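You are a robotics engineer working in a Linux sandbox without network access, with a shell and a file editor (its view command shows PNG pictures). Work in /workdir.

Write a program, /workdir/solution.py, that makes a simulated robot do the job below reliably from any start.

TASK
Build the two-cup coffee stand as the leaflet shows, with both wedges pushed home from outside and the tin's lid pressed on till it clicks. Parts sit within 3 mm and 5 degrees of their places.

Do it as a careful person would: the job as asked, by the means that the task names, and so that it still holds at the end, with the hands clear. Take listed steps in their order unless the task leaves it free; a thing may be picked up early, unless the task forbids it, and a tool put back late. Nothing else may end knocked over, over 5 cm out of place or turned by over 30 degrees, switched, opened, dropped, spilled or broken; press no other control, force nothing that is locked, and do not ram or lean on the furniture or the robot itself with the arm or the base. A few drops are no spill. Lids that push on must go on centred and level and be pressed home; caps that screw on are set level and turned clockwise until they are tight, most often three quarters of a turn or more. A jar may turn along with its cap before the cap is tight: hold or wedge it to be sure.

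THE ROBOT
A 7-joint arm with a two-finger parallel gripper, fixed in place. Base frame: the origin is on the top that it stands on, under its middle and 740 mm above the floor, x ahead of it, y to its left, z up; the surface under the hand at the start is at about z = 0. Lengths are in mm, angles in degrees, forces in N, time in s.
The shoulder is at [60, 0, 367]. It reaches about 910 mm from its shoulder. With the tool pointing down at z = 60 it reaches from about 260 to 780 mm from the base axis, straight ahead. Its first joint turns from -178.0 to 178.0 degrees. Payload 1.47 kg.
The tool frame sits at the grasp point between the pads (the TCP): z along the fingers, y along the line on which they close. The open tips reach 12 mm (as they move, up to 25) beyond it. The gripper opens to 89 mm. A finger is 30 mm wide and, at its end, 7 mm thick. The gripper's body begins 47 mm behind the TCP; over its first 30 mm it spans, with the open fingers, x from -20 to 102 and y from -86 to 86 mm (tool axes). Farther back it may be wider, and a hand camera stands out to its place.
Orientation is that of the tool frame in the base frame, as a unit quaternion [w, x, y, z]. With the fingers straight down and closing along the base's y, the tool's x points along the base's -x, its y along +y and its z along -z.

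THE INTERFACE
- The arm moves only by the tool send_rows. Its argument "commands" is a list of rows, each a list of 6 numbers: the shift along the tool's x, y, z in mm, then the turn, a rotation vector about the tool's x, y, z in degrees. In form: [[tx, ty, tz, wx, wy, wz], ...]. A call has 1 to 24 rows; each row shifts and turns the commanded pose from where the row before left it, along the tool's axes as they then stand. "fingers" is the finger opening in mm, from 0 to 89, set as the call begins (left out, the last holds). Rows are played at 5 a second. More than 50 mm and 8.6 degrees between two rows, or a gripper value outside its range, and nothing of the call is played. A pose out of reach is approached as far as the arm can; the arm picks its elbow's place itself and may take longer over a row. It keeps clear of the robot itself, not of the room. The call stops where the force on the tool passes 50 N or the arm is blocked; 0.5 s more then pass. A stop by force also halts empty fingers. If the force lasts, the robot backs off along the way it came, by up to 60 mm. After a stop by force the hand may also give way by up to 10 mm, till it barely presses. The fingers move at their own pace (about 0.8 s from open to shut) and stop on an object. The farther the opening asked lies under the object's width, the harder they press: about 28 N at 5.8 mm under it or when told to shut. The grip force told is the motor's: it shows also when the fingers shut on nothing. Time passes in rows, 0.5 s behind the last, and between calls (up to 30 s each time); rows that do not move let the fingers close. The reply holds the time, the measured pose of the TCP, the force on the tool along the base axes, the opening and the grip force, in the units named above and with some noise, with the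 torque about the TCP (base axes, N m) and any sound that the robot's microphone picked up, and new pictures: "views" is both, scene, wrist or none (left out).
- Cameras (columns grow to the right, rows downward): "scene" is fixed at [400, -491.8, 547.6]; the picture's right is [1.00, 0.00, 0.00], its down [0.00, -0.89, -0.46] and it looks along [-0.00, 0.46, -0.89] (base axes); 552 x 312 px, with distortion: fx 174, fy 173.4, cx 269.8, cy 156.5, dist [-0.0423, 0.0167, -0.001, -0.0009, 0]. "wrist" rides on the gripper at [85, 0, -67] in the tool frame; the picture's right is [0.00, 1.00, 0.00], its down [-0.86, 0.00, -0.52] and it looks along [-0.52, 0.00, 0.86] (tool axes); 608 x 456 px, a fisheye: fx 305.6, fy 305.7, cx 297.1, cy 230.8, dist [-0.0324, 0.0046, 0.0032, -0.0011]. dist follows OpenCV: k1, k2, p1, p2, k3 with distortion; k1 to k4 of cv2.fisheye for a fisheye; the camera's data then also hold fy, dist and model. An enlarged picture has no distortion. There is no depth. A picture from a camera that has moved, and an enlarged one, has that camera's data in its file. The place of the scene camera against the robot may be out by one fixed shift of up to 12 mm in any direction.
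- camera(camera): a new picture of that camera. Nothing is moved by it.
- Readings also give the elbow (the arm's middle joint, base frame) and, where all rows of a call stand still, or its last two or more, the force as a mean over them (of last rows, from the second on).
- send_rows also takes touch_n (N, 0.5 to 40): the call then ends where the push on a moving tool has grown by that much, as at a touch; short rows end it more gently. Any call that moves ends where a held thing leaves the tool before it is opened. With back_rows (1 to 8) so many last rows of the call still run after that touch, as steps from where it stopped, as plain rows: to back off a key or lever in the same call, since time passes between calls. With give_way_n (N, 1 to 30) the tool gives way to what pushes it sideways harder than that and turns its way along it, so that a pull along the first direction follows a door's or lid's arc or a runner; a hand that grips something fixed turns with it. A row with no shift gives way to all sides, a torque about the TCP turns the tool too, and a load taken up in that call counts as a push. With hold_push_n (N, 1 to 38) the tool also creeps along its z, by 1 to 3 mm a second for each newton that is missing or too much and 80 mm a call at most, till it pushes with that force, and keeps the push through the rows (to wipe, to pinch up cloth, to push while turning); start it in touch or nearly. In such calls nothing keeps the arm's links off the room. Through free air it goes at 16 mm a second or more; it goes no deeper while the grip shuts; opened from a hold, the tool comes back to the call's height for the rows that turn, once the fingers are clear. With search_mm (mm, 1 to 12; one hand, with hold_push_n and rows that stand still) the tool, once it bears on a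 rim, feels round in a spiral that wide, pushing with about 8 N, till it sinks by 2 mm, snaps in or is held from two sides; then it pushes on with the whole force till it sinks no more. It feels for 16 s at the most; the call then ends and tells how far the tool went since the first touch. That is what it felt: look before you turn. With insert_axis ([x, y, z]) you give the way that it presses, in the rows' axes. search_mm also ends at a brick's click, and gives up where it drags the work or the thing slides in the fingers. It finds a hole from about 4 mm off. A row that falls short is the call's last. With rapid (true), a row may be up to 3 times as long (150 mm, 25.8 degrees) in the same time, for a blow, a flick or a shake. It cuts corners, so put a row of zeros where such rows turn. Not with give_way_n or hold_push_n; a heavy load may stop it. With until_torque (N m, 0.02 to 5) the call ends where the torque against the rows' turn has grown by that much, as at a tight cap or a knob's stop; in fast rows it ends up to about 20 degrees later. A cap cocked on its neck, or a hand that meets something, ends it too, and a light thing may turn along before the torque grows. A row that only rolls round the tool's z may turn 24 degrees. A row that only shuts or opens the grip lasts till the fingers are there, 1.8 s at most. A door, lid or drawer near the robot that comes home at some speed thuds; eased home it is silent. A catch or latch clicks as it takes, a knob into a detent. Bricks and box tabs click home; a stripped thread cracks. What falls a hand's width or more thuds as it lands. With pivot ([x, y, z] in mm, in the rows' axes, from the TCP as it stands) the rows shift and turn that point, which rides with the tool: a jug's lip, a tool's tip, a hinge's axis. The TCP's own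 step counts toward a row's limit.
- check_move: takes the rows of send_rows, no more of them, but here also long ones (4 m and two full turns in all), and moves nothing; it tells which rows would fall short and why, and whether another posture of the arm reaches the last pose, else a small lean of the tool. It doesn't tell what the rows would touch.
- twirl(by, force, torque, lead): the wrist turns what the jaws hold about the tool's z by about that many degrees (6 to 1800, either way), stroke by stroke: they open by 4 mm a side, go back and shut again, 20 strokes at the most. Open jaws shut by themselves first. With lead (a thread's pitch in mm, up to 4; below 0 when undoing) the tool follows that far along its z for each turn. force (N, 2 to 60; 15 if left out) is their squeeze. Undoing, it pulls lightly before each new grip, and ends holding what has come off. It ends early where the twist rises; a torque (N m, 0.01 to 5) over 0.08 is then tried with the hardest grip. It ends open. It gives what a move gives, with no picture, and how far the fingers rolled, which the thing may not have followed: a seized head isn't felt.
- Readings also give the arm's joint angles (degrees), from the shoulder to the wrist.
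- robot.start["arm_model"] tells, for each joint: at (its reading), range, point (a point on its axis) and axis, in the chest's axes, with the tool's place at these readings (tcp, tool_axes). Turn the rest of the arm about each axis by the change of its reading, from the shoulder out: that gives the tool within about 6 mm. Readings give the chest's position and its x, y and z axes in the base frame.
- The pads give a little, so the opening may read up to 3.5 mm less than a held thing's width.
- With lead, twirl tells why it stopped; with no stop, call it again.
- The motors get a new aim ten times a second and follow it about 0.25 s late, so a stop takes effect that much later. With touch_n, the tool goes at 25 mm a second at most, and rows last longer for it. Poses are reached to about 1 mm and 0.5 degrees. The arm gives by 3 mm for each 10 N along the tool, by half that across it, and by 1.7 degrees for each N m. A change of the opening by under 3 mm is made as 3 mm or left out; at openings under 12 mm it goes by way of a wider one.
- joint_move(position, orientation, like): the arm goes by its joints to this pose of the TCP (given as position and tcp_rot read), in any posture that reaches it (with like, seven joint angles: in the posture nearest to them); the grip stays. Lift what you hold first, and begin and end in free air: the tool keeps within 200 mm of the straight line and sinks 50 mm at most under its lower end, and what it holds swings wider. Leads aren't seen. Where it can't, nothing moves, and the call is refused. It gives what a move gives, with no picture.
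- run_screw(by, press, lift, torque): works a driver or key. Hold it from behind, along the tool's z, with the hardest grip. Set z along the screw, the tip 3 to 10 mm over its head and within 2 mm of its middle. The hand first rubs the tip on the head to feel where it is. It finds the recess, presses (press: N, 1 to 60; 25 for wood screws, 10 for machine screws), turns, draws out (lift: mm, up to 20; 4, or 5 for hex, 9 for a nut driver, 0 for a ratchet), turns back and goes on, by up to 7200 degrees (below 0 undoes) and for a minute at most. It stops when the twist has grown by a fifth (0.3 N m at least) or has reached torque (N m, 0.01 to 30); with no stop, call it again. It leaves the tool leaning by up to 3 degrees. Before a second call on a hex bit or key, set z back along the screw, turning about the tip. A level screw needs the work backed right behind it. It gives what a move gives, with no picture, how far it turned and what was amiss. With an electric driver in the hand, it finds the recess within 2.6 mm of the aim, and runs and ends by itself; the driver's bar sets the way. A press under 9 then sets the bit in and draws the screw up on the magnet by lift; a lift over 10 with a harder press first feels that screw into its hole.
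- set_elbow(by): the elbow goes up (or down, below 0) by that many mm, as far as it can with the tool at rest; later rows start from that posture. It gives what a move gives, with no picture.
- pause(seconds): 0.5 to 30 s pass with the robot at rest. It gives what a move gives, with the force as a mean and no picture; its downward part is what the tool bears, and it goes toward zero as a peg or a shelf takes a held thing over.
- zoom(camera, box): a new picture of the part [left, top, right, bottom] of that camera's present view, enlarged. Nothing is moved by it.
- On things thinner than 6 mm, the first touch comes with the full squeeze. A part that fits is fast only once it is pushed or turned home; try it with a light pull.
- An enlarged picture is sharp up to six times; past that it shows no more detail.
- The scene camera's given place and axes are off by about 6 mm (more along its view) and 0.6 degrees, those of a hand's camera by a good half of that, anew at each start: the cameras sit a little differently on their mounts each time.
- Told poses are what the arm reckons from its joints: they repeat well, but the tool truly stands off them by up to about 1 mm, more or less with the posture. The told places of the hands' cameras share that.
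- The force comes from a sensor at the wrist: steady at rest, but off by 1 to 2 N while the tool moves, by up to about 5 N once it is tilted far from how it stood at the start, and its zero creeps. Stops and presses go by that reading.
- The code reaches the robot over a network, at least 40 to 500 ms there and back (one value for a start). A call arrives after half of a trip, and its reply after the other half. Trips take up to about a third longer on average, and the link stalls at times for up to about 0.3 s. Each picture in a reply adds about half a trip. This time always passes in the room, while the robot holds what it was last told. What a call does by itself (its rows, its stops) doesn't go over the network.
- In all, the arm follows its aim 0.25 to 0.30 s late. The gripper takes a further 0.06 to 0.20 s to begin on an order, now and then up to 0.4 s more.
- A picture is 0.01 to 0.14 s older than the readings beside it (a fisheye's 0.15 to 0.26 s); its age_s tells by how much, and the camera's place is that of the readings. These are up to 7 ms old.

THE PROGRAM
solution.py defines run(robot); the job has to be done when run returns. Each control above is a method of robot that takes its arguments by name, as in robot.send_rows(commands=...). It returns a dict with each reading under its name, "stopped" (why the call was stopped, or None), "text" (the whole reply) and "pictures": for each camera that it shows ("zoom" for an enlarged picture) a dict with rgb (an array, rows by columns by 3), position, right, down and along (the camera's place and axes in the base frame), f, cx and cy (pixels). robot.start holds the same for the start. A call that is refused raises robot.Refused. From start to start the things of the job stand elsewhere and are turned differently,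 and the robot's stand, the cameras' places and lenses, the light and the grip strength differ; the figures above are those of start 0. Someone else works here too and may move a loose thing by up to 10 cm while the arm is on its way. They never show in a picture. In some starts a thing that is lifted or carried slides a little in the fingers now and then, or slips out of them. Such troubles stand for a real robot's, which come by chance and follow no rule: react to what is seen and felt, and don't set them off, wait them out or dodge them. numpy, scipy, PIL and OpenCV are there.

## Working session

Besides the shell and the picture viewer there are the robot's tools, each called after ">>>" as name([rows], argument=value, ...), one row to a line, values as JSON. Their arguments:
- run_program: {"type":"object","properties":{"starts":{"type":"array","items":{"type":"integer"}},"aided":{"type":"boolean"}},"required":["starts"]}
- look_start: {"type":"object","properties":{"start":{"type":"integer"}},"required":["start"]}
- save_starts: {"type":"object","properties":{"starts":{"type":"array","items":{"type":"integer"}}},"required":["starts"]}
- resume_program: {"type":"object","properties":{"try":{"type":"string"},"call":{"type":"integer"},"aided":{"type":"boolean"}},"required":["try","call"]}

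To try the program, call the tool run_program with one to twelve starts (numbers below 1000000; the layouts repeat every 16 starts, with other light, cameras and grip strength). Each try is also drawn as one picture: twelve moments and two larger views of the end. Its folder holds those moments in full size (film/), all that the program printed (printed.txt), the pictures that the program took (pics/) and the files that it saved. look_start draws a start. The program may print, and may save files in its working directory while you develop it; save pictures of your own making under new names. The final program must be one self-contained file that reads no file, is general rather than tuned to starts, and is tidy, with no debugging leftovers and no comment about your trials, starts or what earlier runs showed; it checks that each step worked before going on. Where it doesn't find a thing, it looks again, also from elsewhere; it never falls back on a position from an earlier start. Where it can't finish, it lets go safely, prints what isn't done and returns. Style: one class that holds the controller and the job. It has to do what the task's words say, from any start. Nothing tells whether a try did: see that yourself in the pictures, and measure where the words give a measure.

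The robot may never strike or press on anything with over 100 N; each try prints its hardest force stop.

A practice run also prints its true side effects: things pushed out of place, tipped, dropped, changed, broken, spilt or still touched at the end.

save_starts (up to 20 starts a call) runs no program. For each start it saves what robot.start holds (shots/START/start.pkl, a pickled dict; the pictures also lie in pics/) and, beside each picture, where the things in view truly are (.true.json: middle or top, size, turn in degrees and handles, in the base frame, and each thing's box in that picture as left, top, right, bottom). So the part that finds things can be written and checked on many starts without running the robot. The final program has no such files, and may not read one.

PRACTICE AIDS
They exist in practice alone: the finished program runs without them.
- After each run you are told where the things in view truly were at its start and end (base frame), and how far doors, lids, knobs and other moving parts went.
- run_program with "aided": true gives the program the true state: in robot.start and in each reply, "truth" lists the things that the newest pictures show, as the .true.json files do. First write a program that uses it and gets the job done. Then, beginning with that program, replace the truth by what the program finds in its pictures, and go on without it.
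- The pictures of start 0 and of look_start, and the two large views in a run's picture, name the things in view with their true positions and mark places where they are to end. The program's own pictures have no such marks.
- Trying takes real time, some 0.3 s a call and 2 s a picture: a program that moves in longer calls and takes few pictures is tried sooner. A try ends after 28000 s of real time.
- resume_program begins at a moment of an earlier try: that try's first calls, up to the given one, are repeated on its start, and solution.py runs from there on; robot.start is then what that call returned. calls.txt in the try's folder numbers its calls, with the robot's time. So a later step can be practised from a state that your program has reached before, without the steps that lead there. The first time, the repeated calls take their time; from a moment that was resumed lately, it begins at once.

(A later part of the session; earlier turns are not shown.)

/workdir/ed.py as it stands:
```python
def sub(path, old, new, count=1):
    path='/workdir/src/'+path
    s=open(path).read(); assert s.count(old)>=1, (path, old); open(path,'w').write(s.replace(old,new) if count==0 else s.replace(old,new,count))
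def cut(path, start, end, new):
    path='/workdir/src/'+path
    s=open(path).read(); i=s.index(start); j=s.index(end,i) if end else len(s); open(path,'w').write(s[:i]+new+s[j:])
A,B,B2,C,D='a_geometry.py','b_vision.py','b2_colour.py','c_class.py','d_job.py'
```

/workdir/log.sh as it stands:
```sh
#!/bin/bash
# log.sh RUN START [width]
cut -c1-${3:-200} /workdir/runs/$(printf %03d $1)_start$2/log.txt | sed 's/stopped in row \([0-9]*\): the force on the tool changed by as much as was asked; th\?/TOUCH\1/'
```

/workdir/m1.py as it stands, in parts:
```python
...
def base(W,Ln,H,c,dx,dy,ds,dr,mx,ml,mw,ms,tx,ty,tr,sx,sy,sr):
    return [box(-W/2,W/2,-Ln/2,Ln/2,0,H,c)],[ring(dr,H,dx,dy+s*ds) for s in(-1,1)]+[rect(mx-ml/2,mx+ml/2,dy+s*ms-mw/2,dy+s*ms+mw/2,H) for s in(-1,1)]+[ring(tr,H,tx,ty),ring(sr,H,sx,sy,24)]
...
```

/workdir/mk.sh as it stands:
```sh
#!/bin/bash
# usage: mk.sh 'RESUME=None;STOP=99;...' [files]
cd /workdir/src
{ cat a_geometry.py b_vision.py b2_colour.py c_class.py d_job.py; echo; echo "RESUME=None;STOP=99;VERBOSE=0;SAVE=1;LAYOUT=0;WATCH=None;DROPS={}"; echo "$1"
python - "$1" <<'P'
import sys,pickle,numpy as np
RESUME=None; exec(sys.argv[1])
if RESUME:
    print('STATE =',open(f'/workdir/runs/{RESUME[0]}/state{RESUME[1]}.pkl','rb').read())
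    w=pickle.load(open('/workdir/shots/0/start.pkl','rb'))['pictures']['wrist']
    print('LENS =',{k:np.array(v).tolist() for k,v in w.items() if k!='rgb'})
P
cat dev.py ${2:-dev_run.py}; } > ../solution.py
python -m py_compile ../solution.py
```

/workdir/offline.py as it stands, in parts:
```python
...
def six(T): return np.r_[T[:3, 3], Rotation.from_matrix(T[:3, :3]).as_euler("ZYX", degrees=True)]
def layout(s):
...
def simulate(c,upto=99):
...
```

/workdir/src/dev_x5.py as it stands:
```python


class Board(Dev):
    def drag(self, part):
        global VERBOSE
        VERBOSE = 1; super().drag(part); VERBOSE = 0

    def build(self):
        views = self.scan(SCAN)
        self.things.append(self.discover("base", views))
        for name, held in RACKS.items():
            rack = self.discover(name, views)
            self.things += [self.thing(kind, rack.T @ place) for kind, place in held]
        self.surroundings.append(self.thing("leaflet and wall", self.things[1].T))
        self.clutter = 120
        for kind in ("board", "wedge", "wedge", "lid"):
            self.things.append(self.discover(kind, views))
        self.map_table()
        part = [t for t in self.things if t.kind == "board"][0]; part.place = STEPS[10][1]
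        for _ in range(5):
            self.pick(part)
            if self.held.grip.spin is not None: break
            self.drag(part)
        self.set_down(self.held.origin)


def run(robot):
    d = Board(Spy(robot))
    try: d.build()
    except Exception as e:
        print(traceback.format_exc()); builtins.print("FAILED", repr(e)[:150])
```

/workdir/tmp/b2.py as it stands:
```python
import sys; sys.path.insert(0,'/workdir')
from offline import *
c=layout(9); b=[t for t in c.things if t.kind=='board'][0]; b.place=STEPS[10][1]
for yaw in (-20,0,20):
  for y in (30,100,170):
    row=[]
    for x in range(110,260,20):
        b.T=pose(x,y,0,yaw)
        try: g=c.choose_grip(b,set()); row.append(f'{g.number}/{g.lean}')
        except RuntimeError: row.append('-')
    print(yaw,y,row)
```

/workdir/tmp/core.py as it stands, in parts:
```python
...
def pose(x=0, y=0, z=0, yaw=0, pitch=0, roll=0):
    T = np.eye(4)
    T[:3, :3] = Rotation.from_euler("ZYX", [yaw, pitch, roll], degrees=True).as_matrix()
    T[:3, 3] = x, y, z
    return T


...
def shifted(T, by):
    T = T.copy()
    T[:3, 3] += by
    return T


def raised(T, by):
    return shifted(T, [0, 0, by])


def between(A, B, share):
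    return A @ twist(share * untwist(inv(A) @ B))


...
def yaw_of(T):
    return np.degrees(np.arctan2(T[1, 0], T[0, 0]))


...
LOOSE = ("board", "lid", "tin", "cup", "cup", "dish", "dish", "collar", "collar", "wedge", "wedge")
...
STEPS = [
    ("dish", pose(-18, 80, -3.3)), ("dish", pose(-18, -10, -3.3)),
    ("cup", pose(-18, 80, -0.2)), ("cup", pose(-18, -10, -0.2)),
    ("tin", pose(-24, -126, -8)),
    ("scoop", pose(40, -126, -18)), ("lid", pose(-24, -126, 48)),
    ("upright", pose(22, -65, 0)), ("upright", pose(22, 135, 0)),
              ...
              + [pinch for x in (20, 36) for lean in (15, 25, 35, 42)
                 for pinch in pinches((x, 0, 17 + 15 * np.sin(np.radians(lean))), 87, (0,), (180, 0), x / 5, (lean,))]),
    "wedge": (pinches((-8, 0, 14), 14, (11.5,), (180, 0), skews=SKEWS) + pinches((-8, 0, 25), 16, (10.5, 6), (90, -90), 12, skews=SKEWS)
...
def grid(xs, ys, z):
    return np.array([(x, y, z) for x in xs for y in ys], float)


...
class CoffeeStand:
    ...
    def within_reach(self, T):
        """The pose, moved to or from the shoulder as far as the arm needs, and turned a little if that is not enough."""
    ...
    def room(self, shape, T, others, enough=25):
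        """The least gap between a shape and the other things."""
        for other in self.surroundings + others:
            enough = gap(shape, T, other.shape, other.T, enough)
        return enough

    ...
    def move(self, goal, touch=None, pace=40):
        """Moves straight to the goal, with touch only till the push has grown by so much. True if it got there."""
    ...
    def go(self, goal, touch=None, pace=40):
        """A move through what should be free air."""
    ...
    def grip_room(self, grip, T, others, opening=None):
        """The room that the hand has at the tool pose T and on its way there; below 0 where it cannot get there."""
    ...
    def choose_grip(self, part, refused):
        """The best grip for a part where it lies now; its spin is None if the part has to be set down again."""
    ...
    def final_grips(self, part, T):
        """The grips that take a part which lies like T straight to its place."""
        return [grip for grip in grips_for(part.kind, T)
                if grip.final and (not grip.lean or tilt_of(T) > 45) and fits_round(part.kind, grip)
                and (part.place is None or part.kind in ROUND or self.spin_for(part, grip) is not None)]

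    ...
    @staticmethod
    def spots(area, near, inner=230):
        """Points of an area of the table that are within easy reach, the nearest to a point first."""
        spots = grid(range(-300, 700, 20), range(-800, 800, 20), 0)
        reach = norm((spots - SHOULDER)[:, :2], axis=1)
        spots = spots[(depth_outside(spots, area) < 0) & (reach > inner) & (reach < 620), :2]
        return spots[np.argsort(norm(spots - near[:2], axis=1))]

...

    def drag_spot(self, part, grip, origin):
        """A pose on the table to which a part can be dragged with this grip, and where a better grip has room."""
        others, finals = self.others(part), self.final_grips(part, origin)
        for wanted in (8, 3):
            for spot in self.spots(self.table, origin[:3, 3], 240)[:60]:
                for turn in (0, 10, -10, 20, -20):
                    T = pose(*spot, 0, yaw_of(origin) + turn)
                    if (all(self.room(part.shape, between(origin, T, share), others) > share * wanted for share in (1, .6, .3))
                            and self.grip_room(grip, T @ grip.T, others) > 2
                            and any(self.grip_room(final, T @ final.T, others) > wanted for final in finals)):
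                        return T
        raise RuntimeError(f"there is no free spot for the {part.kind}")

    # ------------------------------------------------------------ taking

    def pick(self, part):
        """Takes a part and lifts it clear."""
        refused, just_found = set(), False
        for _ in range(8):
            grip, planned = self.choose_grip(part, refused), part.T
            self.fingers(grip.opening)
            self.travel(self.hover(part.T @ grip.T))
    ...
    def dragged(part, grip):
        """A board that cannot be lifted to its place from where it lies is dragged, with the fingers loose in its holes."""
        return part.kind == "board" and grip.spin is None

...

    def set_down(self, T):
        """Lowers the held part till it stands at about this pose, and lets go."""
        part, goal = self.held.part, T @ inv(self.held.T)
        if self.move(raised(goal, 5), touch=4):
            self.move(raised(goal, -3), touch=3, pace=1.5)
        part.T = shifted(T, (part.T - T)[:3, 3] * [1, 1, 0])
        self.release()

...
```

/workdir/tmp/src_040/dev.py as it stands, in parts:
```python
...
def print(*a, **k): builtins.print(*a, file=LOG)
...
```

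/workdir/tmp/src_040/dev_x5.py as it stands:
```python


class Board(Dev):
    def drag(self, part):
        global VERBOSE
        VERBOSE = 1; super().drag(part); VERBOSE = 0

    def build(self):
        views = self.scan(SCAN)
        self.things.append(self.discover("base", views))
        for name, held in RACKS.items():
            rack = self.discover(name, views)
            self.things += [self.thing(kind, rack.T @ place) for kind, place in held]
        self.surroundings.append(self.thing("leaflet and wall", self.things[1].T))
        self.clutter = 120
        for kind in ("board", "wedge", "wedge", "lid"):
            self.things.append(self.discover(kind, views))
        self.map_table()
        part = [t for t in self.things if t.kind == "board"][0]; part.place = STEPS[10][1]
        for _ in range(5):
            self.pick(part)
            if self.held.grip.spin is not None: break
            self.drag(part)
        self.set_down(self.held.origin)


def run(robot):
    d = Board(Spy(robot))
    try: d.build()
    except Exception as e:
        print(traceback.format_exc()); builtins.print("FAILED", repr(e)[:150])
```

```bash
cd /workdir; cat > tmp/b3.py <<'P'
import sys; sys.path.insert(0,'/workdir')
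from offline import *
for s in range(16):
    c=layout(s); b=[t for t in c.things if t.kind=='board'][0]; b.place=STEPS[10][1]
    # everything before the board is on the stand
    simulate(c,0)
    for kind,place in STEPS[:10]:
        parts=[t for t in c.things if t.kind==kind and t.place is None]
        if not parts: continue
        part=min(parts,key=lambda t:norm((t.T-c.base.T@place)[:2,3])); part.place=place; part.T=c.base.T@place
    g=c.choose_grip(b,set())
    if g.spin is None:
        T=c.drag_spot(b,g,b.T)
        d=inv(b.T)@T
        print(s,six(b.T)[[0,1,3]],'grip',g.number,g.lean,'->',six(T)[[0,1,3]],'local',six(d)[[0,1,3]], [ (t.kind,t.T[:2,3].round()) for t in c.things if t.place is None and t.kind in LOOSE and norm(t.T[:2,3]-b.T[:2,3])<260])
    else: print(s,six(b.T)[[0,1,3]],'direct')
P
python tmp/b3.py
```

```text
0 [226.  75. -13.] grip 2 15 -> [280. 100.  -3.] local [46.99 36.51 10.  ] [('wedge', array([ 163., -107.]))]
1 [200.  83.   9.] grip 2 15 -> [280. 100.  -1.] local [ 81.67   4.28 -10.  ] [('wedge', array([ 149., -144.]))]
2 [206.  70.  -2.] grip 2 15 -> [280. 100.  -2.] local [72.91 32.56 -0.  ] []
3 [234. 112. -15.] grip 2 15 -> [260. 140. -15.] local [17.87 33.78 -0.  ] []
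4 [241.  97.   4.] grip 2 15 -> [280. 100.   4.] local [39.11  0.27 -0.  ] []
5 [217. 198. -25.] grip 2 15 -> [240. 200. -25.] local [20.   11.53 -0.  ] [('wedge', array([180., -21.]))]
6 [217.  67.   6.] grip 2 15 -> [280. 100.  -4.] local [ 66.1   26.23 -10.  ] [('wedge', array([ 212., -108.]))]
7 [220.  80. -17.] grip 2 15 -> [280. 100.   3.] local [51.53 36.67 20.  ] []
8 [255. 139. -10.] direct
9 [220. 111.  18.] grip 2 15 -> [260. 140.   8.] local [ 47.    15.22 -10.  ] [('wedge', array([ 202., -118.]))]
10 [250. 107.  11.] grip 2 15 -> [280. 100.   1.] local [ 28.11 -12.6  -10.  ] []
11 [247. 101.   7.] grip 2 15 -> [280. 100.  -3.] local [ 32.63  -5.01 -10.  ] []
12 [219. 123. -18.] grip 2 15 -> [240. 160. -18.] local [ 8.54 41.68  0.  ] []
13 [216. 112.  -8.] grip 2 15 -> [260. 140.  -8.] local [39.67 33.85 -0.  ] [('wedge', array([ 176., -125.]))]
14 [221. 117.  11.] grip 2 15 -> [260. 140.  11.] local [42.67 15.14 -0.  ] []
15 [207. 125.   2.] grip 2 15 -> [240. 160.   2.] local [34.2  33.83  0.  ] [('wedge', array([172., -96.]))]
```

```bash
cd /workdir; cp -r src tmp/src_041; python - <<'P'
from ed import *
sub(A,"np.sin(np.radians(lean))), 87, (0,)","np.sin(np.radians(lean))), 28, (0,)")
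cut(D,"    def drag_spot(","    # ------------------------------------------------------------ taking",'''    def drag_spot(self, part, grip, origin):
        """A pose on the table to which a part can be dragged with this grip, and where a better grip has room."""
        others, finals = self.others(part), self.final_grips(part, origin)
        for wanted in (10, 6, 3):
            for spot in self.spots(self.table, origin[:3, 3], 230, 10)[:400]:
                T = pose(*spot, 0, yaw_of(origin))
                if (all(self.room(part.shape, between(origin, T, share), others) > share * wanted for share in (1, .6, .3))
                        and self.grip_room(grip, T @ grip.T, others) > 2
                        and any(self.grip_room(final, T @ final.T, others) > wanted for final in finals)):
                    return T
        raise RuntimeError(f"there is no free spot for the {part.kind}")

''')
sub(D,"def spots(area, near, inner=230):","def spots(area, near, inner=230, step=20):")
sub(D,"grid(range(-300, 700, 20), range(-800, 800, 20), 0)","grid(range(-300, 700, step), range(-800, 800, step), 0)")
P
time python tmp/b3.py; python tmp/b2.py
```

```text
0 [226.  75. -13.] grip 2 15 -> [260. 130. -13.] local [20.76 61.24 -0.  ] [('wedge', array([ 163., -107.]))]
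1 [200.  83.   9.] grip 2 15 -> [260. 140.   9.] local [68.18 46.91  0.  ] [('wedge', array([ 149., -144.]))]
2 [206.  70.  -2.] grip 2 15 -> [280. 100.  -2.] local [72.91 32.56 -0.  ] []
3 [234. 112. -15.] grip 2 15 -> [250. 140. -15.] local [ 8.21 31.19 -0.  ] []
4 [241.  97.   4.] grip 2 15 -> [270. 120.   4.] local [30.53 20.92 -0.  ] []
5 [217. 198. -25.] grip 2 15 -> [240. 200. -25.] local [20.   11.53 -0.  ] [('wedge', array([180., -21.]))]
6 [217.  67.   6.] grip 2 15 -> [270. 120.   6.] local [58.25 47.17  0.  ] [('wedge', array([ 212., -108.]))]
7 [220.  80. -17.] grip 2 15 -> [250. 140. -17.] local [11.15 66.15 -0.  ] []
8 [255. 139. -10.] direct
9 [220. 111.  18.] grip 2 15 -> [250. 150.  18.] local [40.58 27.82 -0.  ] [('wedge', array([ 202., -118.]))]
10 [250. 107.  11.] grip 2 15 -> [260. 140.  11.] local [16.11 30.49 -0.  ] []
11 [247. 101.   7.] grip 2 15 -> [270. 120.   7.] local [25.14 16.06  0.  ] []
12 [219. 123. -18.] grip 2 15 -> [250. 140. -18.] local [24.23 25.75  0.  ] []
13 [216. 112.  -8.] grip 2 15 -> [260. 130.  -8.] local [41.07 23.95 -0.  ] [('wedge', array([ 176., -125.]))]
14 [221. 117.  11.] grip 2 15 -> [250. 150.  11.] local [34.76 26.86 -0.  ] []
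15 [207. 125.   2.] grip 2 15 -> [240. 160.   2.] local [34.2  33.83  0.  ] [('wedge', array([172., -96.]))]
-20 30 ['-', '16/42', '12/25', '4/25', '10/15', '2/15', '2/15', '2/15']
-20 100 ['-', '16/42', '12/25', '10/15', '2/15', '2/15', '2/15', '2/15']
-20 170 ['-', '16/42', '10/15', '2/15', '2/15', '2/15', '2/15', '0/0']
0 30 ['16/42', '12/25', '4/25', '4/25', '10/15', '2/15', '2/15', '2/15']
0 100 ['16/42', '12/25', '4/25', '2/15', '2/15', '2/15', '2/15', '2/15']
0 170 ['16/42', '10/15', '2/15', '2/15', '2/15', '2/15', '0/0', '0/0']
20 30 ['-', '16/42', '12/25', '4/25', '10/15', '2/15', '2/15', '2/15']
20 100 ['-', '16/42', '10/15', '2/15', '2/15', '2/15', '2/15', '2/15']
20 170 ['-', '16/42', '10/15', '2/15', '2/15', '2/15', '0/0', '0/0']
real	0m3.850s
user	0m5.277s
sys	0m0.145s
```

```bash
cd /workdir; python - <<'P'
from ed import *
cut(D,"    def drag(self, part):","    def set_down(",'''    def drag(self, part):
        """Presses the finger tips on the part's top, and slides it over the table with them."""
        origin = self.held.origin
        way = (self.drag_spot(part, self.held.grip, origin) - origin)[:3, 3]
        self.move(raised(self.aim, -8), touch=3, pace=2)
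        self.move(raised(self.aim, -4))
        start = self.aim
        for share in np.linspace(0.2, 1, 5):
            self.move(shifted(start, share * way), touch=20, pace=10)
        part.T, self.held = shifted(origin, (self.tool - start)[:3, 3] * [1, 1, 0]), None
        self.go(raised(self.aim, 15), pace=5)
        self.go(self.within_reach(self.aim @ pose(z=-65)), pace=20)

''')
sub(D,'"""A board that cannot be lifted to its place from where it lies is dragged, with the fingers loose in its holes."""','"""A board that cannot be lifted to its place from where it lies is dragged to where it can."""')
P
./mk.sh 'SAVE=0' dev_x5.py
```

```text
(no output)
```

>>> run_program(starts=[39,12,1,0], aided=true)

```text
start 39: the program ran to its end; ended at 249 s after 157 calls; force stops 0; side effects: none; picture: runs/042_start39/film.png
truly, at the start (base frame, mm): drip dish middle [317.0, -505.0, 8.0], turned -87.0 degrees; enamel cup middle [171.0, -470.0, 29.0], turned -78.0 degrees; stand upright middle [440.0, 195.0, 116.0], turned -90.0 degrees; locking wedge middle [158.0, -212.0, 12.0], turned -89.0 degrees; brass collar middle [226.0, -627.0, 11.0], turned -115.0 degrees; flannel coffee sock middle [433.0, -542.0, 72.0], turned -90.0 degrees; drip dish middle [322.0, -629.0, 8.0], turned -82.0 degrees; enamel cup middle [122.0, -613.0, 29.0], turned -84.0 degrees; stand upright middle [440.0, 130.0, 116.0], turned -90.0 degrees; locking wedge middle [188.0, -171.0, 12.0], turned 90.0 degrees; brass collar middle [309.0, -738.0, 11.0], turned -63.0 degrees; flannel coffee sock middle [433.0, -628.0, 72.0], turned -90.0 degrees; name rail middle [375.0, 95.0, 36.0], turned -90.0 degrees; stand top board middle [220.0, 80.0, 7.0], turned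 -107.0 degrees; painted crest middle [445.0, 55.0, 42.0], turned -90.0 degrees; wooden coffee scoop middle [448.0, -17.0, 62.0], turned -90.0 degrees
truly, at the end (base frame, mm): drip dish middle [317.0, -505.0, 8.0], turned -87.0 degrees; enamel cup middle [171.0, -470.0, 29.0], turned -78.0 degrees; stand upright middle [440.0, 195.0, 116.0], turned -90.0 degrees; locking wedge middle [158.0, -212.0, 12.0], turned -89.0 degrees; brass collar middle [226.0, -627.0, 11.0], turned -115.0 degrees; flannel coffee sock middle [433.0, -542.0, 72.0], turned -90.0 degrees; drip dish middle [322.0, -629.0, 8.0], turned -82.0 degrees; enamel cup middle [122.0, -613.0, 29.0], turned -84.0 degrees; stand upright middle [440.0, 130.0, 116.0], turned -90.0 degrees; locking wedge middle [188.0, -171.0, 12.0], turned 90.0 degrees; brass collar middle [309.0, -738.0, 11.0], turned -63.0 degrees; flannel coffee sock middle [433.0, -628.0, 72.0], turned -90.0 degrees; name rail middle [375.0, 95.0, 36.0], turned -90.0 degrees; stand top board middle [250.0, 135.0, 7.0], turned -105.0 degrees; painted crest middle [445.0, 55.0, 42.0], turned -90.0 degrees; wooden coffee scoop middle [448.0, -17.0, 62.0], turned -90.0 degrees

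start 12: the program ran to its end; ended at 305 s after 178 calls; force stops 0; side effects: none; picture: runs/042_start12/film.png
truly, at the start (base frame, mm): drip dish middle [322.0, -479.0, 8.0], turned -87.0 degrees; enamel cup middle [193.0, -511.0, 29.0], turned -76.0 degrees; stand upright middle [440.0, 195.0, 116.0], turned -90.0 degrees; locking wedge middle [117.0, -148.0, 12.0], turned -112.0 degrees; brass collar middle [104.0, -691.0, 11.0], turned -70.0 degrees; flannel coffee sock middle [434.0, -542.0, 72.0], turned -90.0 degrees; drip dish middle [295.0, -574.0, 8.0], turned -100.0 degrees; enamel cup middle [148.0, -596.0, 29.0], turned -89.0 degrees; stand upright middle [440.0, 130.0, 116.0], turned -90.0 degrees; locking wedge middle [183.0, -200.0, 12.0], turned 107.0 degrees; brass collar middle [251.0, -705.0, 11.0], turned -112.0 degrees; flannel coffee sock middle [434.0, -628.0, 72.0], turned -90.0 degrees; name rail middle [375.0, 95.0, 36.0], turned -90.0 degrees; stand top board middle [219.0, 123.0, 7.0], turned -108.0 degrees; painted crest middle [445.0, 55.0, 42.0], turned -90.0 degrees; wooden coffee scoop middle [448.0, -17.0, 62.0], turned -90.0 degrees
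truly, at the end (base frame, mm): drip dish middle [322.0, -479.0, 8.0], turned -87.0 degrees; enamel cup middle [193.0, -511.0, 29.0], turned -76.0 degrees; stand upright middle [440.0, 195.0, 116.0], turned -90.0 degrees; locking wedge middle [117.0, -148.0, 12.0], turned -112.0 degrees; brass collar middle [104.0, -691.0, 11.0], turned -70.0 degrees; flannel coffee sock middle [434.0, -542.0, 72.0], turned -90.0 degrees; drip dish middle [295.0, -574.0, 8.0], turned -100.0 degrees; enamel cup middle [148.0, -596.0, 29.0], turned -89.0 degrees; stand upright middle [440.0, 130.0, 116.0], turned -90.0 degrees; locking wedge middle [183.0, -200.0, 12.0], turned 107.0 degrees; brass collar middle [251.0, -705.0, 11.0], turned -112.0 degrees; flannel coffee sock middle [434.0, -628.0, 72.0], turned -90.0 degrees; name rail middle [375.0, 95.0, 36.0], turned -90.0 degrees; stand top board middle [240.0, 132.0, 7.0], turned -107.0 degrees; painted crest middle [445.0, 55.0, 42.0], turned -90.0 degrees; wooden coffee scoop middle [448.0, -17.0, 62.0], turned -90.0 degrees
FAILED AttributeError("'NoneType' object has no attribute 'origin'")

start 1: the program ran to its end; ended at 197 s after 114 calls; force stops 0; side effects: none; picture: runs/042_start1/film.png
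truly, at the start (base frame, mm): drip dish middle [321.0, -502.0, 8.0], turned -84.0 degrees; enamel cup middle [95.0, -457.0, 29.0], turned -95.0 degrees; stand upright middle [440.0, 195.0, 116.0], turned -90.0 degrees; locking wedge middle [150.0, -154.0, 12.0], turned -82.0 degrees; brass collar middle [113.0, -679.0, 11.0], turned -62.0 degrees; flannel coffee sock middle [433.0, -542.0, 72.0], turned -90.0 degrees; drip dish middle [324.0, -641.0, 8.0], turned -82.0 degrees; enamel cup middle [222.0, -508.0, 29.0], turned -97.0 degrees; stand upright middle [440.0, 130.0, 116.0], turned -90.0 degrees; locking wedge middle [196.0, -317.0, 12.0], turned 74.0 degrees; brass collar middle [225.0, -610.0, 11.0], turned -79.0 degrees; flannel coffee sock middle [433.0, -628.0, 72.0], turned -90.0 degrees; name rail middle [375.0, 95.0, 36.0], turned -90.0 degrees; stand top board middle [200.0, 83.0, 7.0], turned -81.0 degrees; painted crest middle [445.0, 55.0, 42.0], turned -90.0 degrees; wooden coffee scoop middle [448.0, -17.0, 62.0], turned -90.0 degrees
truly, at the end (base frame, mm): drip dish middle [321.0, -502.0, 8.0], turned -84.0 degrees; enamel cup middle [95.0, -457.0, 29.0], turned -95.0 degrees; stand upright middle [440.0, 195.0, 116.0], turned -90.0 degrees; locking wedge middle [150.0, -154.0, 12.0], turned -82.0 degrees; brass collar middle [113.0, -679.0, 11.0], turned -62.0 degrees; flannel coffee sock middle [433.0, -542.0, 72.0], turned -90.0 degrees; drip dish middle [324.0, -641.0, 8.0], turned -82.0 degrees; enamel cup middle [222.0, -508.0, 29.0], turned -97.0 degrees; stand upright middle [440.0, 130.0, 116.0], turned -90.0 degrees; locking wedge middle [196.0, -317.0, 12.0], turned 74.0 degrees; brass collar middle [225.0, -610.0, 11.0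], turned -79.0 degrees; flannel coffee sock middle [433.0, -628.0, 72.0], turned -90.0 degrees; name rail middle [375.0, 95.0, 36.0], turned -90.0 degrees; stand top board middle [249.0, 176.0, 7.0], turned -80.0 degrees; painted crest middle [445.0, 55.0, 42.0], turned -90.0 degrees; wooden coffee scoop middle [448.0, -17.0, 62.0], turned -90.0 degrees

start 0: the program ran to its end; ended at 206 s after 127 calls; force stops 0; side effects: none; picture: runs/042_start0/film.png
truly, at the start (base frame, mm): drip dish middle [319.0, -499.0, 8.0], turned -92.0 degrees; enamel cup middle [89.0, -437.0, 29.0], turned -98.0 degrees; stand upright middle [440.0, 195.0, 116.0], turned -90.0 degrees; locking wedge middle [166.0, -117.0, 12.0], turned -71.0 degrees; brass collar middle [174.0, -677.0, 11.0], turned -53.0 degrees; flannel coffee sock middle [433.0, -542.0, 72.0], turned -90.0 degrees; drip dish middle [320.0, -595.0, 8.0], turned -90.0 degrees; enamel cup middle [221.0, -531.0, 29.0], turned -107.0 degrees; stand upright middle [440.0, 130.0, 116.0], turned -90.0 degrees; locking wedge middle [204.0, -253.0, 12.0], turned 97.0 degrees; brass collar middle [359.0, -718.0, 11.0], turned -63.0 degrees; flannel coffee sock middle [433.0, -628.0, 72.0], turned -90.0 degrees; name rail middle [375.0, 95.0, 36.0], turned -90.0 degrees; stand top board middle [226.0, 75.0, 7.0], turned -103.0 degrees; painted crest middle [445.0, 55.0, 42.0], turned -90.0 degrees; wooden coffee scoop middle [448.0, -17.0, 62.0], turned -90.0 degrees
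truly, at the end (base frame, mm): drip dish middle [319.0, -499.0, 8.0], turned -92.0 degrees; enamel cup middle [89.0, -437.0, 29.0], turned -98.0 degrees; stand upright middle [440.0, 195.0, 116.0], turned -90.0 degrees; locking wedge middle [166.0, -117.0, 12.0], turned -71.0 degrees; flannel coffee sock middle [433.0, -542.0, 72.0], turned -90.0 degrees; drip dish middle [320.0, -595.0, 8.0], turned -90.0 degrees; enamel cup middle [221.0, -531.0, 29.0], turned -107.0 degrees; stand upright middle [440.0, 130.0, 116.0], turned -90.0 degrees; locking wedge middle [204.0, -253.0, 12.0], turned 97.0 degrees; flannel coffee sock middle [433.0, -628.0, 72.0], turned -90.0 degrees; name rail middle [375.0, 95.0, 36.0], turned -90.0 degrees; stand top board middle [260.0, 124.0, 7.0], turned -101.0 degrees; painted crest middle [445.0, 55.0, 42.0], turned -90.0 degrees; wooden coffee scoop middle [448.0, -17.0, 62.0], turned -90.0 degrees; small coffee tin middle [189.0, -415.0, 31.0], turned -79.0 degrees; coffee tin lid middle [133.0, -265.0, 14.0], turned -94.0 degrees
```

```bash
cd /workdir; for s in 12 39 1 0; do echo "=== $s"; ./log.sh 42 $s 170 | grep -v "^ v[0-9]* \(base\|full\|wedge\|lid\)" | sed 's/ q\[[^]]*\]//' | head -48; done
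```

```text
=== 12
 cal [-1.99  3.8  -7.28  0.04  0.09  0.32] [ 315.27 -250.69   27.8    -0.14    0.      0.  ] 0.82 from [ 317.05 -249.99   27.8    -0.04    0.      0.  ]
 v19 board ok 0.81 at [220.1 122.8  -0.  -18.2  -0.    0. ] d [-2.3 -0.8 -0.   0.  -0.  -0. ] TRUE[-1.1  0.2  0. ] y0 t0/0
   REFUSED joint_move it found no way there; nothing moved [ 145. -211.  288.] [-68. -40.   0. 156.  -0.  73.  -0.]
 grip board #2 lean 15 yaw 162 spin None room 22.4
 v23 board ok 0.87 at [220.  122.5  -0.  -18.3  -0.    0. ] d [ 0.  -0.3 -0.  -0.  -0.  -0.1] TRUE[-1.   0.5  0. ] y0 t0/0
 v24 board ok 0.75 at [220.1 122.2  -0.  -18.3  -0.   -0. ] d [ 0.3 -0.3 -0.  -0.  -0.  -0. ] TRUE[-1.1  0.8  0. ] y0 t0/0
 drag spot [250.  140.    0.  -18.3   0.    0. ] 0.1
   #74 t133.2 send_ {'touch_n': 3} p[245.3, 114.6, 42.0] F[0.0, 0.2, 4.0] w29.2/0.0 stopped in row 4: the force on the tool changed by as muc
   #75 t134.4 send_ {} p[245.3, 114.8, 41.8] F[-2.8, 0.0, 15.1] w29.6/0.7  
   #76 t135.8 send_ {'touch_n': 20} p[253.2, 118.7, 41.4] F[0.3, -0.9, 12.8] w29.6/0.9  
   #77 t137.7 send_ {'touch_n': 20} p[256.9, 120.9, 40.5] F[-2.0, -1.8, 10.4] w30.0/0.5  
   #78 t139.0 send_ {'touch_n': 20} p[264.3, 125.9, 40.9] F[-1.1, 0.2, 11.4] w29.6/0.2  
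   #79 t140.4 send_ {'touch_n': 20} p[267.3, 128.5, 40.8] F[-4.8, -0.6, 11.9] w30.4/1.4  
   #80 t141.7 send_ {'touch_n': 20} p[274.0, 132.0, 40.1] F[-2.7, -0.9, 9.1] w30.0/0.8  
   #81 t143.6 send_ {} p[275.0, 132.4, 52.8] F[0.0, 0.2, -0.1] w29.2/0.0  
   #82 t145.4 send_ {} p[291.0, 127.0, 115.5] F[-0.3, 0.5, -0.2] w29.2/0.1  
 grip board #0 lean 0 yaw 162 spin 0 room 16.6
 v25 board ok 0.87 at [239.4 130.6  -0.  -17.4  -0.   -0. ] d [ -6.2 -11.9  -0.    0.   -0.    0.9] TRUE[-1.4  0.4  0. ] y0 t0/0
 grip board #2 lean 15 yaw 163 spin None room 18.5
 v26 board ok 0.85 at [238.9 130.5  -0.  -17.   -0.   -0. ] d [-0.4 -0.2 -0.  -0.  -0.   0.3] TRUE[-0.9  0.5  0. ] y0 t0/0
 v27 board ok 0.71 at [239.3 130.1  -0.  -17.3  -0.   -0. ] d [ 0.5 -0.3 -0.  -0.  -0.  -0.3] TRUE[-1.3  0.9  0. ] y0 t0/0
 drag spot [250.   140.     0.   -17.34   0.     0.  ] 0.1
   #98 t174.0 send_ {'touch_n': 3} p[264.9, 123.6, 42.3] F[0.1, -0.1, -0.1] w29.2/0.1 stopped in row 5: the force on the tool changed by as 
   #99 t175.2 send_ {} p[264.8, 123.6, 41.9] F[-1.7, -0.2, 13.6] w29.6/1.1  
   #100 t176.5 send_ {'touch_n': 20} p[265.5, 124.2, 41.7] F[-2.9, -3.1, 15.0] w30.0/1.9  
   #101 t178.3 send_ {'touch_n': 20} p[268.0, 126.7, 40.4] F[-3.9, 0.0, 12.4] w30.4/1.1  
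   #102 t180.1 send_ {'touch_n': 20} p[269.7, 128.4, 40.5] F[-3.0, -1.1, 10.7] w29.6/0.4  
   #103 t181.4 send_ {'touch_n': 20} p[271.4, 130.6, 40.7] F[-3.7, -1.8, 11.7] w30.0/1.8  
   #104 t182.6 send_ {'touch_n': 20} p[273.4, 132.1, 40.4] F[-3.4, -1.6, 8.6] w30.0/0.7  
   #105 t184.5 send_ {} p[274.4, 132.5, 53.0] F[-0.2, 0.0, 0.2] w29.2/0.1  
   #106 t186.4 send_ {} p[290.7, 127.9, 115.8] F[-0.2, -0.2, -0.4] w28.9/0.1  
 grip board #0 lean 0 yaw 163 spin 0 room 16.7
 v28 board ok 0.89 at [239.8 130.6  -0.  -17.4  -0.   -0. ] d [ -5.6 -11.   -0.    0.   -0.   -0. ] TRUE[-0.8  0.4  0. ] y0 t0/0
 grip board #2 lean 15 yaw 163 spin None room 18.3
 v29 board ok 0.83 at [239.5 130.5  -0.  -17.3  -0.   -0. ] d [-0.3 -0.2 -0.  -0.  -0.   0.1] TRUE[-0.5  0.5  0. ] y0 t0/0
 v30 board ok 0.62 at [239.9 130.4  -0.  -17.3  -0.   -0. ] d [ 0.4  0.  -0.   0.  -0.  -0.1] TRUE[-0.9  0.6  0. ] y0 t0/0
 drag spot [250.   140.     0.   -17.33   0.     0.  ] 0.1
   #122 t214.8 send_ {'touch_n': 3} p[265.8, 122.6, 42.1] F[0.3, 0.1, -0.3] w29.2/0.0 stopped in row 5: the force on the tool changed by as 
   #123 t216.0 send_ {} p[265.7, 122.8, 41.8] F[-2.2, 0.3, 13.9] w29.2/0.9  
   #124 t217.3 send_ {'touch_n': 20} p[266.4, 123.8, 41.3] F[-3.0, -2.9, 15.0] w29.6/1.4  
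   #125 t218.6 send_ {'touch_n': 20} p[267.7, 125.0, 41.0] F[-2.3, -4.5, 13.6] w30.0/2.4  
   #126 t219.8 send_ {'touch_n': 20} p[269.6, 126.8, 41.1] F[-2.8, -3.7, 12.2] w30.0/2.0  
   #127 t221.1 send_ {'touch_n': 20} p[271.6, 129.5, 40.7] F[-3.9, -3.0, 13.5] w30.0/2.3  
   #128 t222.3 send_ {'touch_n': 20} p[273.4, 131.2, 40.3] F[-4.2, -2.0, 12.3] w30.4/2.4  
   #129 t224.2 send_ {} p[274.5, 132.9, 53.0] F[0.0, 0.4, 0.1] w28.9/0.1  
   #130 t226.0 send_ {} p[290.9, 127.5, 115.7] F[0.1, -0.1, -0.4] w28.9/0.0  
 grip board #0 lean 0 yaw 163 spin 0 room 17.0
 v31 board ok 0.92 at [240.2 131.   -0.  -17.4  -0.   -0. ] d [ -5.5 -10.1  -0.    0.   -0.   -0. ] TRUE[-1.2  1.   0. ] y0 t0/0
=== 39
 cal [ 1.4   1.16 -4.19 -0.03  0.16 -0.15] [ 315.38 -250.13   27.8    -0.1     0.      0.  ] 0.87 from [ 317.95 -247.94   27.8     0.36    0.      0.  ]
 v19 board ok 0.89 at [220.4  80.1   0.  -17.3  -0.   -0. ] d [-2.5 -1.4  0.  -0.  -0.  -0.5] TRUE[-0.4 -0.1 -0. ] y0 t0/0
 grip board #2 lean 15 yaw 163 spin None room 21.4
 v23 board ok 0.91 at [220.8  79.9   0.  -17.2  -0.   -0. ] d [ 0.5 -0.  -0.   0.  -0.   0.1] TRUE[-0.8  0.1 -0. ] y0 t0/0
 v24 board ok 0.93 at [220.7  79.3   0.  -17.1  -0.   -0. ] d [ 0.  -0.6  0.  -0.   0.   0.1] TRUE[-0.7  0.7 -0. ] y0 t0/0
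 drag spot [250.   140.     0.   -17.12   0.     0.  ] 0.1
   #72 t112.1 send_ {'touch_n': 3} p[246.8, 72.4, 42.0] F[-0.4, -0.5, 6.1] w29.2/0.1 stopped in row 4: the force on the tool changed by as mu
   #73 t113.2 send_ {} p[247.1, 72.7, 41.7] F[-2.0, 0.2, 14.6] w29.5/1.4  
   #74 t115.2 send_ {'touch_n': 20} p[253.5, 84.5, 40.8] F[-0.9, -0.5, 14.6] w30.2/3.5  
   #75 t116.7 send_ {'touch_n': 20} p[258.3, 95.6, 41.6] F[-0.2, -3.5, 11.9] w29.9/1.3  
   #76 t118.6 send_ {'touch_n': 20} p[265.0, 108.5, 40.7] F[0.0, -0.4, 9.1] w30.2/0.6  
   #77 t120.7 send_ {'touch_n': 20} p[271.3, 121.0, 41.7] F[-0.3, -2.0, 10.6] w22.7/0.7  
   #78 t122.6 send_ {'touch_n': 20} p[277.2, 133.2, 41.1] F[0.4, -0.5, 7.9] w29.9/0.0  
   #79 t124.3 send_ {} p[276.3, 132.8, 53.1] F[0.3, -0.3, 0.0] w29.2/0.0  
   #80 t126.0 send_ {} p[292.2, 127.6, 116.0] F[0.2, 0.0, 0.2] w29.2/0.0  
 grip board #0 lean 0 yaw 163 spin 0 room 19.7
 v25 board ok 0.43 at [246.8 132.7   0.  -16.7  -0.   -0. ] d [-2.4 -8.8 -0.   0.  -0.   0.4] TRUE[ -7.8 -23.7  -0. ] y1 t0/0
 grip board #2 lean 15 yaw 163 spin None room 16.8
 v26 board ok 0.47 at [245.3 127.6   0.  -16.5  -0.   -0. ] d [ 0.1 -5.4 -0.  -0.  -0.   0.2] TRUE[ -6.3 -18.6  -0. ] y1 t0/0
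 v27 board ok 0.50 at [245.3 127.6   0.  -16.5  -0.    0. ] d [-0.1  0.  -0.   0.  -0.   0. ] TRUE[ -6.3 -18.6  -0. ] y1 t0/0
 drag spot [250.   140.     0.   -16.52   0.     0.  ] 0.1
   #96 t151.7 send_ {'touch_n': 3} p[271.1, 119.6, 42.1] F[0.3, -0.2, 0.2] w29.2/0.0 stopped in row 4: the force on the tool changed by as m
   #97 t152.8 send_ {} p[271.2, 119.9, 41.8] F[-2.8, -0.5, 14.4] w29.9/1.6  
   #98 t154.6 send_ {'touch_n': 20} p[272.4, 123.2, 41.1] F[-1.6, 1.3, 9.4] w29.5/0.5  
   #99 t155.7 send_ {'touch_n': 20} p[272.9, 124.5, 41.3] F[-2.2, -1.1, 11.7] w29.5/0.6  
   #100 t156.7 send_ {'touch_n': 20} p[273.6, 126.0, 41.6] F[-2.3, -4.1, 12.7] w30.2/2.2  
   #101 t158.4 send_ {'touch_n': 20} p[276.8, 130.9, 41.3] F[0.5, 0.3, 10.9] w29.5/0.1  
   #102 t159.5 send_ {'touch_n': 20} p[277.2, 132.2, 41.4] F[1.1, -2.0, 10.5] w29.5/0.1  
   #103 t161.2 send_ {} p[275.0, 132.4, 53.1] F[0.3, -0.1, 0.0] w29.2/0.1  
   #104 t162.9 send_ {} p[291.8, 127.3, 116.0] F[0.3, -0.1, 0.2] w29.2/0.1  
 grip board #0 lean 0 yaw 163 spin 0 room 20.2
 v28 board ok 0.47 at [248.3 132.2   0.  -16.2  -0.    0. ] d [-1.1 -8.3 -0.   0.  -0.   0.3] TRUE[ -6.3 -19.2  -0. ] y0 t0/0
 grip board #2 lean 15 yaw 164 spin None room 15.9
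 v29 board ok 0.53 at [246.3 125.4   0.  -16.1  -0.    0. ] d [-0.1 -7.1 -0.   0.  -0.   0.1] TRUE[ -4.3 -12.4  -0. ] y0 t0/0
 grip board #2 lean 15 yaw 164 spin None room 18.3
 v30 board ok 0.62 at [244.3 117.8  -0.  -16.   -0.    0. ] d [ 0.2 -7.8 -0.   0.  -0.   0.1] TRUE[-2.3 -4.8  0. ] y0 t0/0
 grip board #2 lean 15 yaw 164 spin None room 18.5
 v31 board ok 0.91 at [243.1 113.3  -0.  -16.   -0.    0. ] d [ 0.1 -4.7 -0.   0.  -0.   0. ] TRUE[-1.1 -0.3  0. ] y0 t0/0
 v32 board ok 0.88 at [242.7 113.3   0.  -16.   -0.    0. ] d [-0.3 -0.2  0.   0.   0.   0.1] TRUE[-0.7 -0.3 -0. ] y0 t0/0
 drag spot [250.   140.     0.   -15.96   0.     0.  ] 0.1
   #130 t203.7 send_ {'touch_n': 3} p[268.6, 106.8, 42.0] F[0.1, -0.3, 2.5] w29.2/0.0 stopped in row 4: the force on the tool changed by as 
   #131 t204.8 send_ {} p[268.7, 106.7, 41.7] F[-2.7, -0.5, 14.4] w29.5/0.5  
   #132 t206.6 send_ {'touch_n': 20} p[271.7, 112.0, 41.1] F[-0.8, 0.7, 10.3] w30.2/0.1  
   #133 t207.8 send_ {'touch_n': 20} p[272.3, 113.5, 41.9] F[0.1, -0.3, 2.0] w29.2/0.1 stopped in row 1: the held thing left the tool; the c
   #134 t209.0 send_ {'touch_n': 20} p[274.6, 121.6, 41.9] F[0.9, -3.3, 12.9] w29.9/1.7  
   #135 t210.6 send_ {'touch_n': 20} p[275.7, 127.2, 42.1] F[0.2, -0.1, -0.2] w28.8/0.0 stopped in row 2: the force on the tool changed by a
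   #136 t212.3 send_ {'touch_n': 20} p[276.8, 131.0, 42.1] F[0.1, -0.1, 1.5] w29.2/0.4 stopped in row 2: the force on the tool changed by as
   #137 t214.0 send_ {} p[276.1, 131.2, 56.3] F[0.3, -0.2, -0.1] w29.2/0.1  
=== 1
 cal [-1.03  0.54  1.01 -0.29 -0.4  -0.08] [ 315.82 -250.2    27.8     0.01    0.      0.  ] 0.83 from [ 316.93 -257.5    27.8     0.04    0.      0.  ]
 v19 board ok 0.94 at [200.6  82.8  -0.    9.4  -0.    0. ] d [-3.4  0.4 -0.   0.  -0.  -0. ] TRUE[-0.6  0.2  0. ] y0 t0/0
 grip board #2 lean 15 yaw -171 spin None room 25.0
 v23 board ok 0.85 at [200.4  82.9  -0.    9.2  -0.    0. ] d [-0.2  0.2 -0.   0.  -0.  -0.2] TRUE[-0.4  0.1  0. ] y0 t0/0
 v24 board ok 0.94 at [200.2  82.8  -0.    9.2  -0.    0. ] d [-0.2 -0.   0.  -0.  -0.   0. ] TRUE[-0.2  0.2  0. ] y0 t0/0
 drag spot [250.   200.     0.     9.22   0.     0.  ] 0.9
   #72 t122.3 send_ {'touch_n': 3} p[226.7, 87.1, 42.0] F[0.1, 0.2, 0.1] w29.2/0.1 stopped in row 4: the force on the tool changed by as much
   #73 t123.5 send_ {} p[226.8, 87.1, 41.7] F[-2.1, -0.5, 14.9] w29.6/0.5  
   #74 t125.5 send_ {'touch_n': 20} p[238.2, 111.0, 41.1] F[0.3, -0.5, 10.0] w30.0/0.7  
   #75 t127.5 send_ {'touch_n': 20} p[246.8, 133.4, 40.0] F[0.0, -3.9, 7.3] w30.4/1.6  
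   #76 t129.6 send_ {'touch_n': 20} p[257.2, 157.3, 40.0] F[-0.5, -1.8, 6.8] w30.4/1.0  
   #77 t131.6 send_ {'touch_n': 20} p[267.0, 180.1, 40.0] F[-0.2, -3.9, 7.2] w30.4/1.2  
   #78 t133.6 send_ {'touch_n': 20} p[277.3, 204.0, 40.0] F[0.4, -3.1, 6.5] w30.4/0.7  
   #79 t135.4 send_ {} p[276.6, 204.6, 53.3] F[0.2, 0.0, -0.2] w29.2/0.1  
   #80 t137.3 send_ {} p[293.4, 207.1, 116.2] F[0.4, 0.0, -0.2] w29.2/0.1  
 grip board #0 lean 0 yaw -171 spin 0 room 18.9
 v25 board ok 0.48 at [246.1 194.7  -0.   10.4  -0.   -0. ] d [-5.6 -4.1  0.  -0.  -0.   1.2] TRUE[  2.9 -18.7   0. ] y0 t0/0
 grip board #0 lean 0 yaw -170 spin 0 room 15.3
 v26 board ok 0.54 at [247.1 187.5  -0.   10.4  -0.   -0. ] d [-0.3 -7.3 -0.  -0.  -0.  -0.1] TRUE[  1.9 -11.5   0. ] y0 t0/0
 grip board #0 lean 0 yaw -170 spin 0 room 15.0
 v27 board ok 0.59 at [248.8 178.8  -0.   10.3  -0.   -0. ] d [ 0.1 -8.9 -0.  -0.  -0.  -0.1] TRUE[ 0.2 -2.8  0. ] y0 t0/0
 grip board #0 lean 0 yaw -170 spin 0 room 18.0
 v28 board ok 0.91 at [249.1 175.7  -0.   10.4  -0.   -0. ] d [-0.3 -3.1  0.  -0.  -0.   0.1] TRUE[-0.1  0.3  0. ] y0 t0/0
 v29 board ok 0.90 at [248.9 176.    0.   10.4  -0.   -0. ] d [-0.1  0.3  0.  -0.   0.  -0. ] TRUE[ 0.1 -0.  -0. ] y0 t0/0
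   #109 t188.7 send_ {'touch_n': 3} p[233.3, 173.4, 26.0] F[0.0, -0.1, -1.8] w45.6/22.0 stopped in row 6: the force on the tool changed by
=== 0
 cal [ -1.65  -1.49 -11.22  -0.55  -0.26  -0.05] [ 314.73 -250.3    27.8    -0.06    0.      0.  ] 0.95 from [ 312.92 -250.07   27.8    -0.1     0.      0.  ]
 v19 board ok 0.83 at [226.7  74.9   0.  -13.1   0.   -0. ] d [-2.4 -1.4  0.  -0.   0.  -0.1] TRUE[-0.7  0.1 -0. ] y0 t0/0
 grip board #2 lean 15 yaw 167 spin None room 21.4
 v23 board ok 0.89 at [226.9  74.7   0.  -13.2  -0.   -0. ] d [ 0.2 -0.2  0.   0.  -0.  -0.1] TRUE[-0.9  0.3 -0. ] y0 t0/0
 v24 board ok 0.86 at [226.6  74.8   0.  -13.2  -0.    0. ] d [-0.3 -0.   0.   0.   0.  -0. ] TRUE[-0.6  0.2 -0. ] y0 t0/0
 drag spot [260.  130.    0.  -13.2   0.    0. ] 0.1
   #71 t112.6 send_ {'touch_n': 3} p[253.1, 68.5, 41.9] F[-0.4, -0.1, -0.1] w29.3/0.1 stopped in row 4: the force on the tool changed by as m
   #72 t113.7 send_ {} p[253.2, 68.6, 41.6] F[-2.9, 0.1, 15.6] w29.6/1.3  
   #73 t115.7 send_ {'touch_n': 20} p[260.9, 79.7, 41.4] F[-0.9, -1.2, 12.5] w30.0/0.9  
   #74 t117.1 send_ {'touch_n': 20} p[268.1, 90.1, 41.5] F[-0.3, -3.4, 14.3] w30.0/1.3  
   #75 t119.0 send_ {'touch_n': 20} p[274.1, 102.4, 41.4] F[-1.0, -1.7, 8.8] w26.4/0.1  
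   #76 t120.5 send_ {'touch_n': 20} p[281.5, 112.2, 41.5] F[-0.2, -2.3, 13.1] w29.6/1.5  
   #77 t123.1 send_ {'touch_n': 20} p[288.1, 126.2, 41.2] F[-1.0, 3.6, 9.6] w27.2/1.1  
   #78 t124.8 send_ {} p[285.8, 123.2, 53.0] F[-0.3, -0.3, -0.1] w29.6/0.1  
   #79 t126.5 send_ {} p[302.0, 119.2, 115.2] F[-0.5, 0.0, -0.3] w29.6/0.1  
 grip board #0 lean 0 yaw 167 spin 0 room 25.0
 v25 board ok 0.55 at [257.5 123.3   0.  -11.8  -0.    0. ] d [-2.2 -9.8 -0.   0.  -0.   1.4] TRUE[-2.5 -9.3 -0. ] y0 t0/0
 grip board #2 lean 15 yaw 168 spin None room 12.0
 v26 board ok 0.91 at [255.1 113.7   0.  -11.8  -0.    0. ] d [-0.4 -9.9  0.  -0.  -0.  -0. ] TRUE[-0.1  0.3 -0. ] y0 t0/0
 grip board #2 lean 15 yaw 168 spin None room 18.3
 v27 board ok 0.87 at [255.9 113.    0.  -11.8  -0.    0. ] d [ 0.9 -0.4 -0.   0.  -0.   0. ] TRUE[-0.9  1.  -0. ] y0 t0/0
 v28 board ok 0.93 at [255.4 113.3   0.  -11.8  -0.    0. ] d [-0.5  0.2  0.   0.   0.  -0. ] TRUE[-0.4  0.7 -0. ] y0 t0/0
 drag spot [260.   130.     0.   -11.76   0.     0.  ] 0.1
   #100 t160.8 send_ {'touch_n': 3} p[282.3, 107.3, 41.9] F[-0.3, 0.0, 0.1] w29.6/0.0 stopped in row 4: the force on the tool changed by as 
   #101 t161.9 send_ {} p[282.2, 107.5, 41.6] F[-3.0, -0.2, 13.5] w30.0/0.8  
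   #102 t163.6 send_ {'touch_n': 20} p[283.8, 110.7, 40.9] F[-0.3, -0.6, 9.4] w29.6/0.4  
   #103 t164.7 send_ {'touch_n': 20} p[284.2, 112.9, 41.2] F[-0.7, -4.7, 11.8] w30.4/1.4  
   #104 t166.5 send_ {'touch_n': 20} p[286.7, 118.1, 41.5] F[0.4, 0.2, 8.9] w29.3/0.2  
   #105 t167.6 send_ {'touch_n': 20} p[286.8, 119.6, 41.2] F[0.3, -5.2, 10.1] w30.0/2.1  
   #106 t168.7 send_ {'touch_n': 20} p[288.7, 124.4, 41.5] F[-0.1, -1.6, 9.6] w29.3/0.5  
   #107 t170.4 send_ {} p[286.4, 124.1, 53.3] F[-0.4, 0.1, -0.1] w28.9/0.1  
   #108 t172.2 send_ {} p[303.5, 120.6, 115.8] F[-0.5, 0.1, -0.2] w28.9/0.1  
 grip board #0 lean 0 yaw 168 spin 0 room 25.0
 v29 board ok 0.81 at [259.5 124.8   0.  -11.1  -0.    0. ] d [-1.7 -5.7  0.   0.   0.   0.6] TRUE[-0.5 -0.8 -0. ] y0 t0/0
 v30 board ok 0.82 at [259.3 124.4   0.  -11.2   0.    0. ] d [-0.  -0.5  0.  -0.   0.  -0. ] TRUE[-0.3 -0.4 -0. ] y0 t0/0
   #122 t198.7 send_ {'touch_n': 3} p[244.4, 127.5, 25.6] F[-0.4, -0.2, -3.0] w45.6/27.8 stopped in row 7: the force on the tool changed b
```

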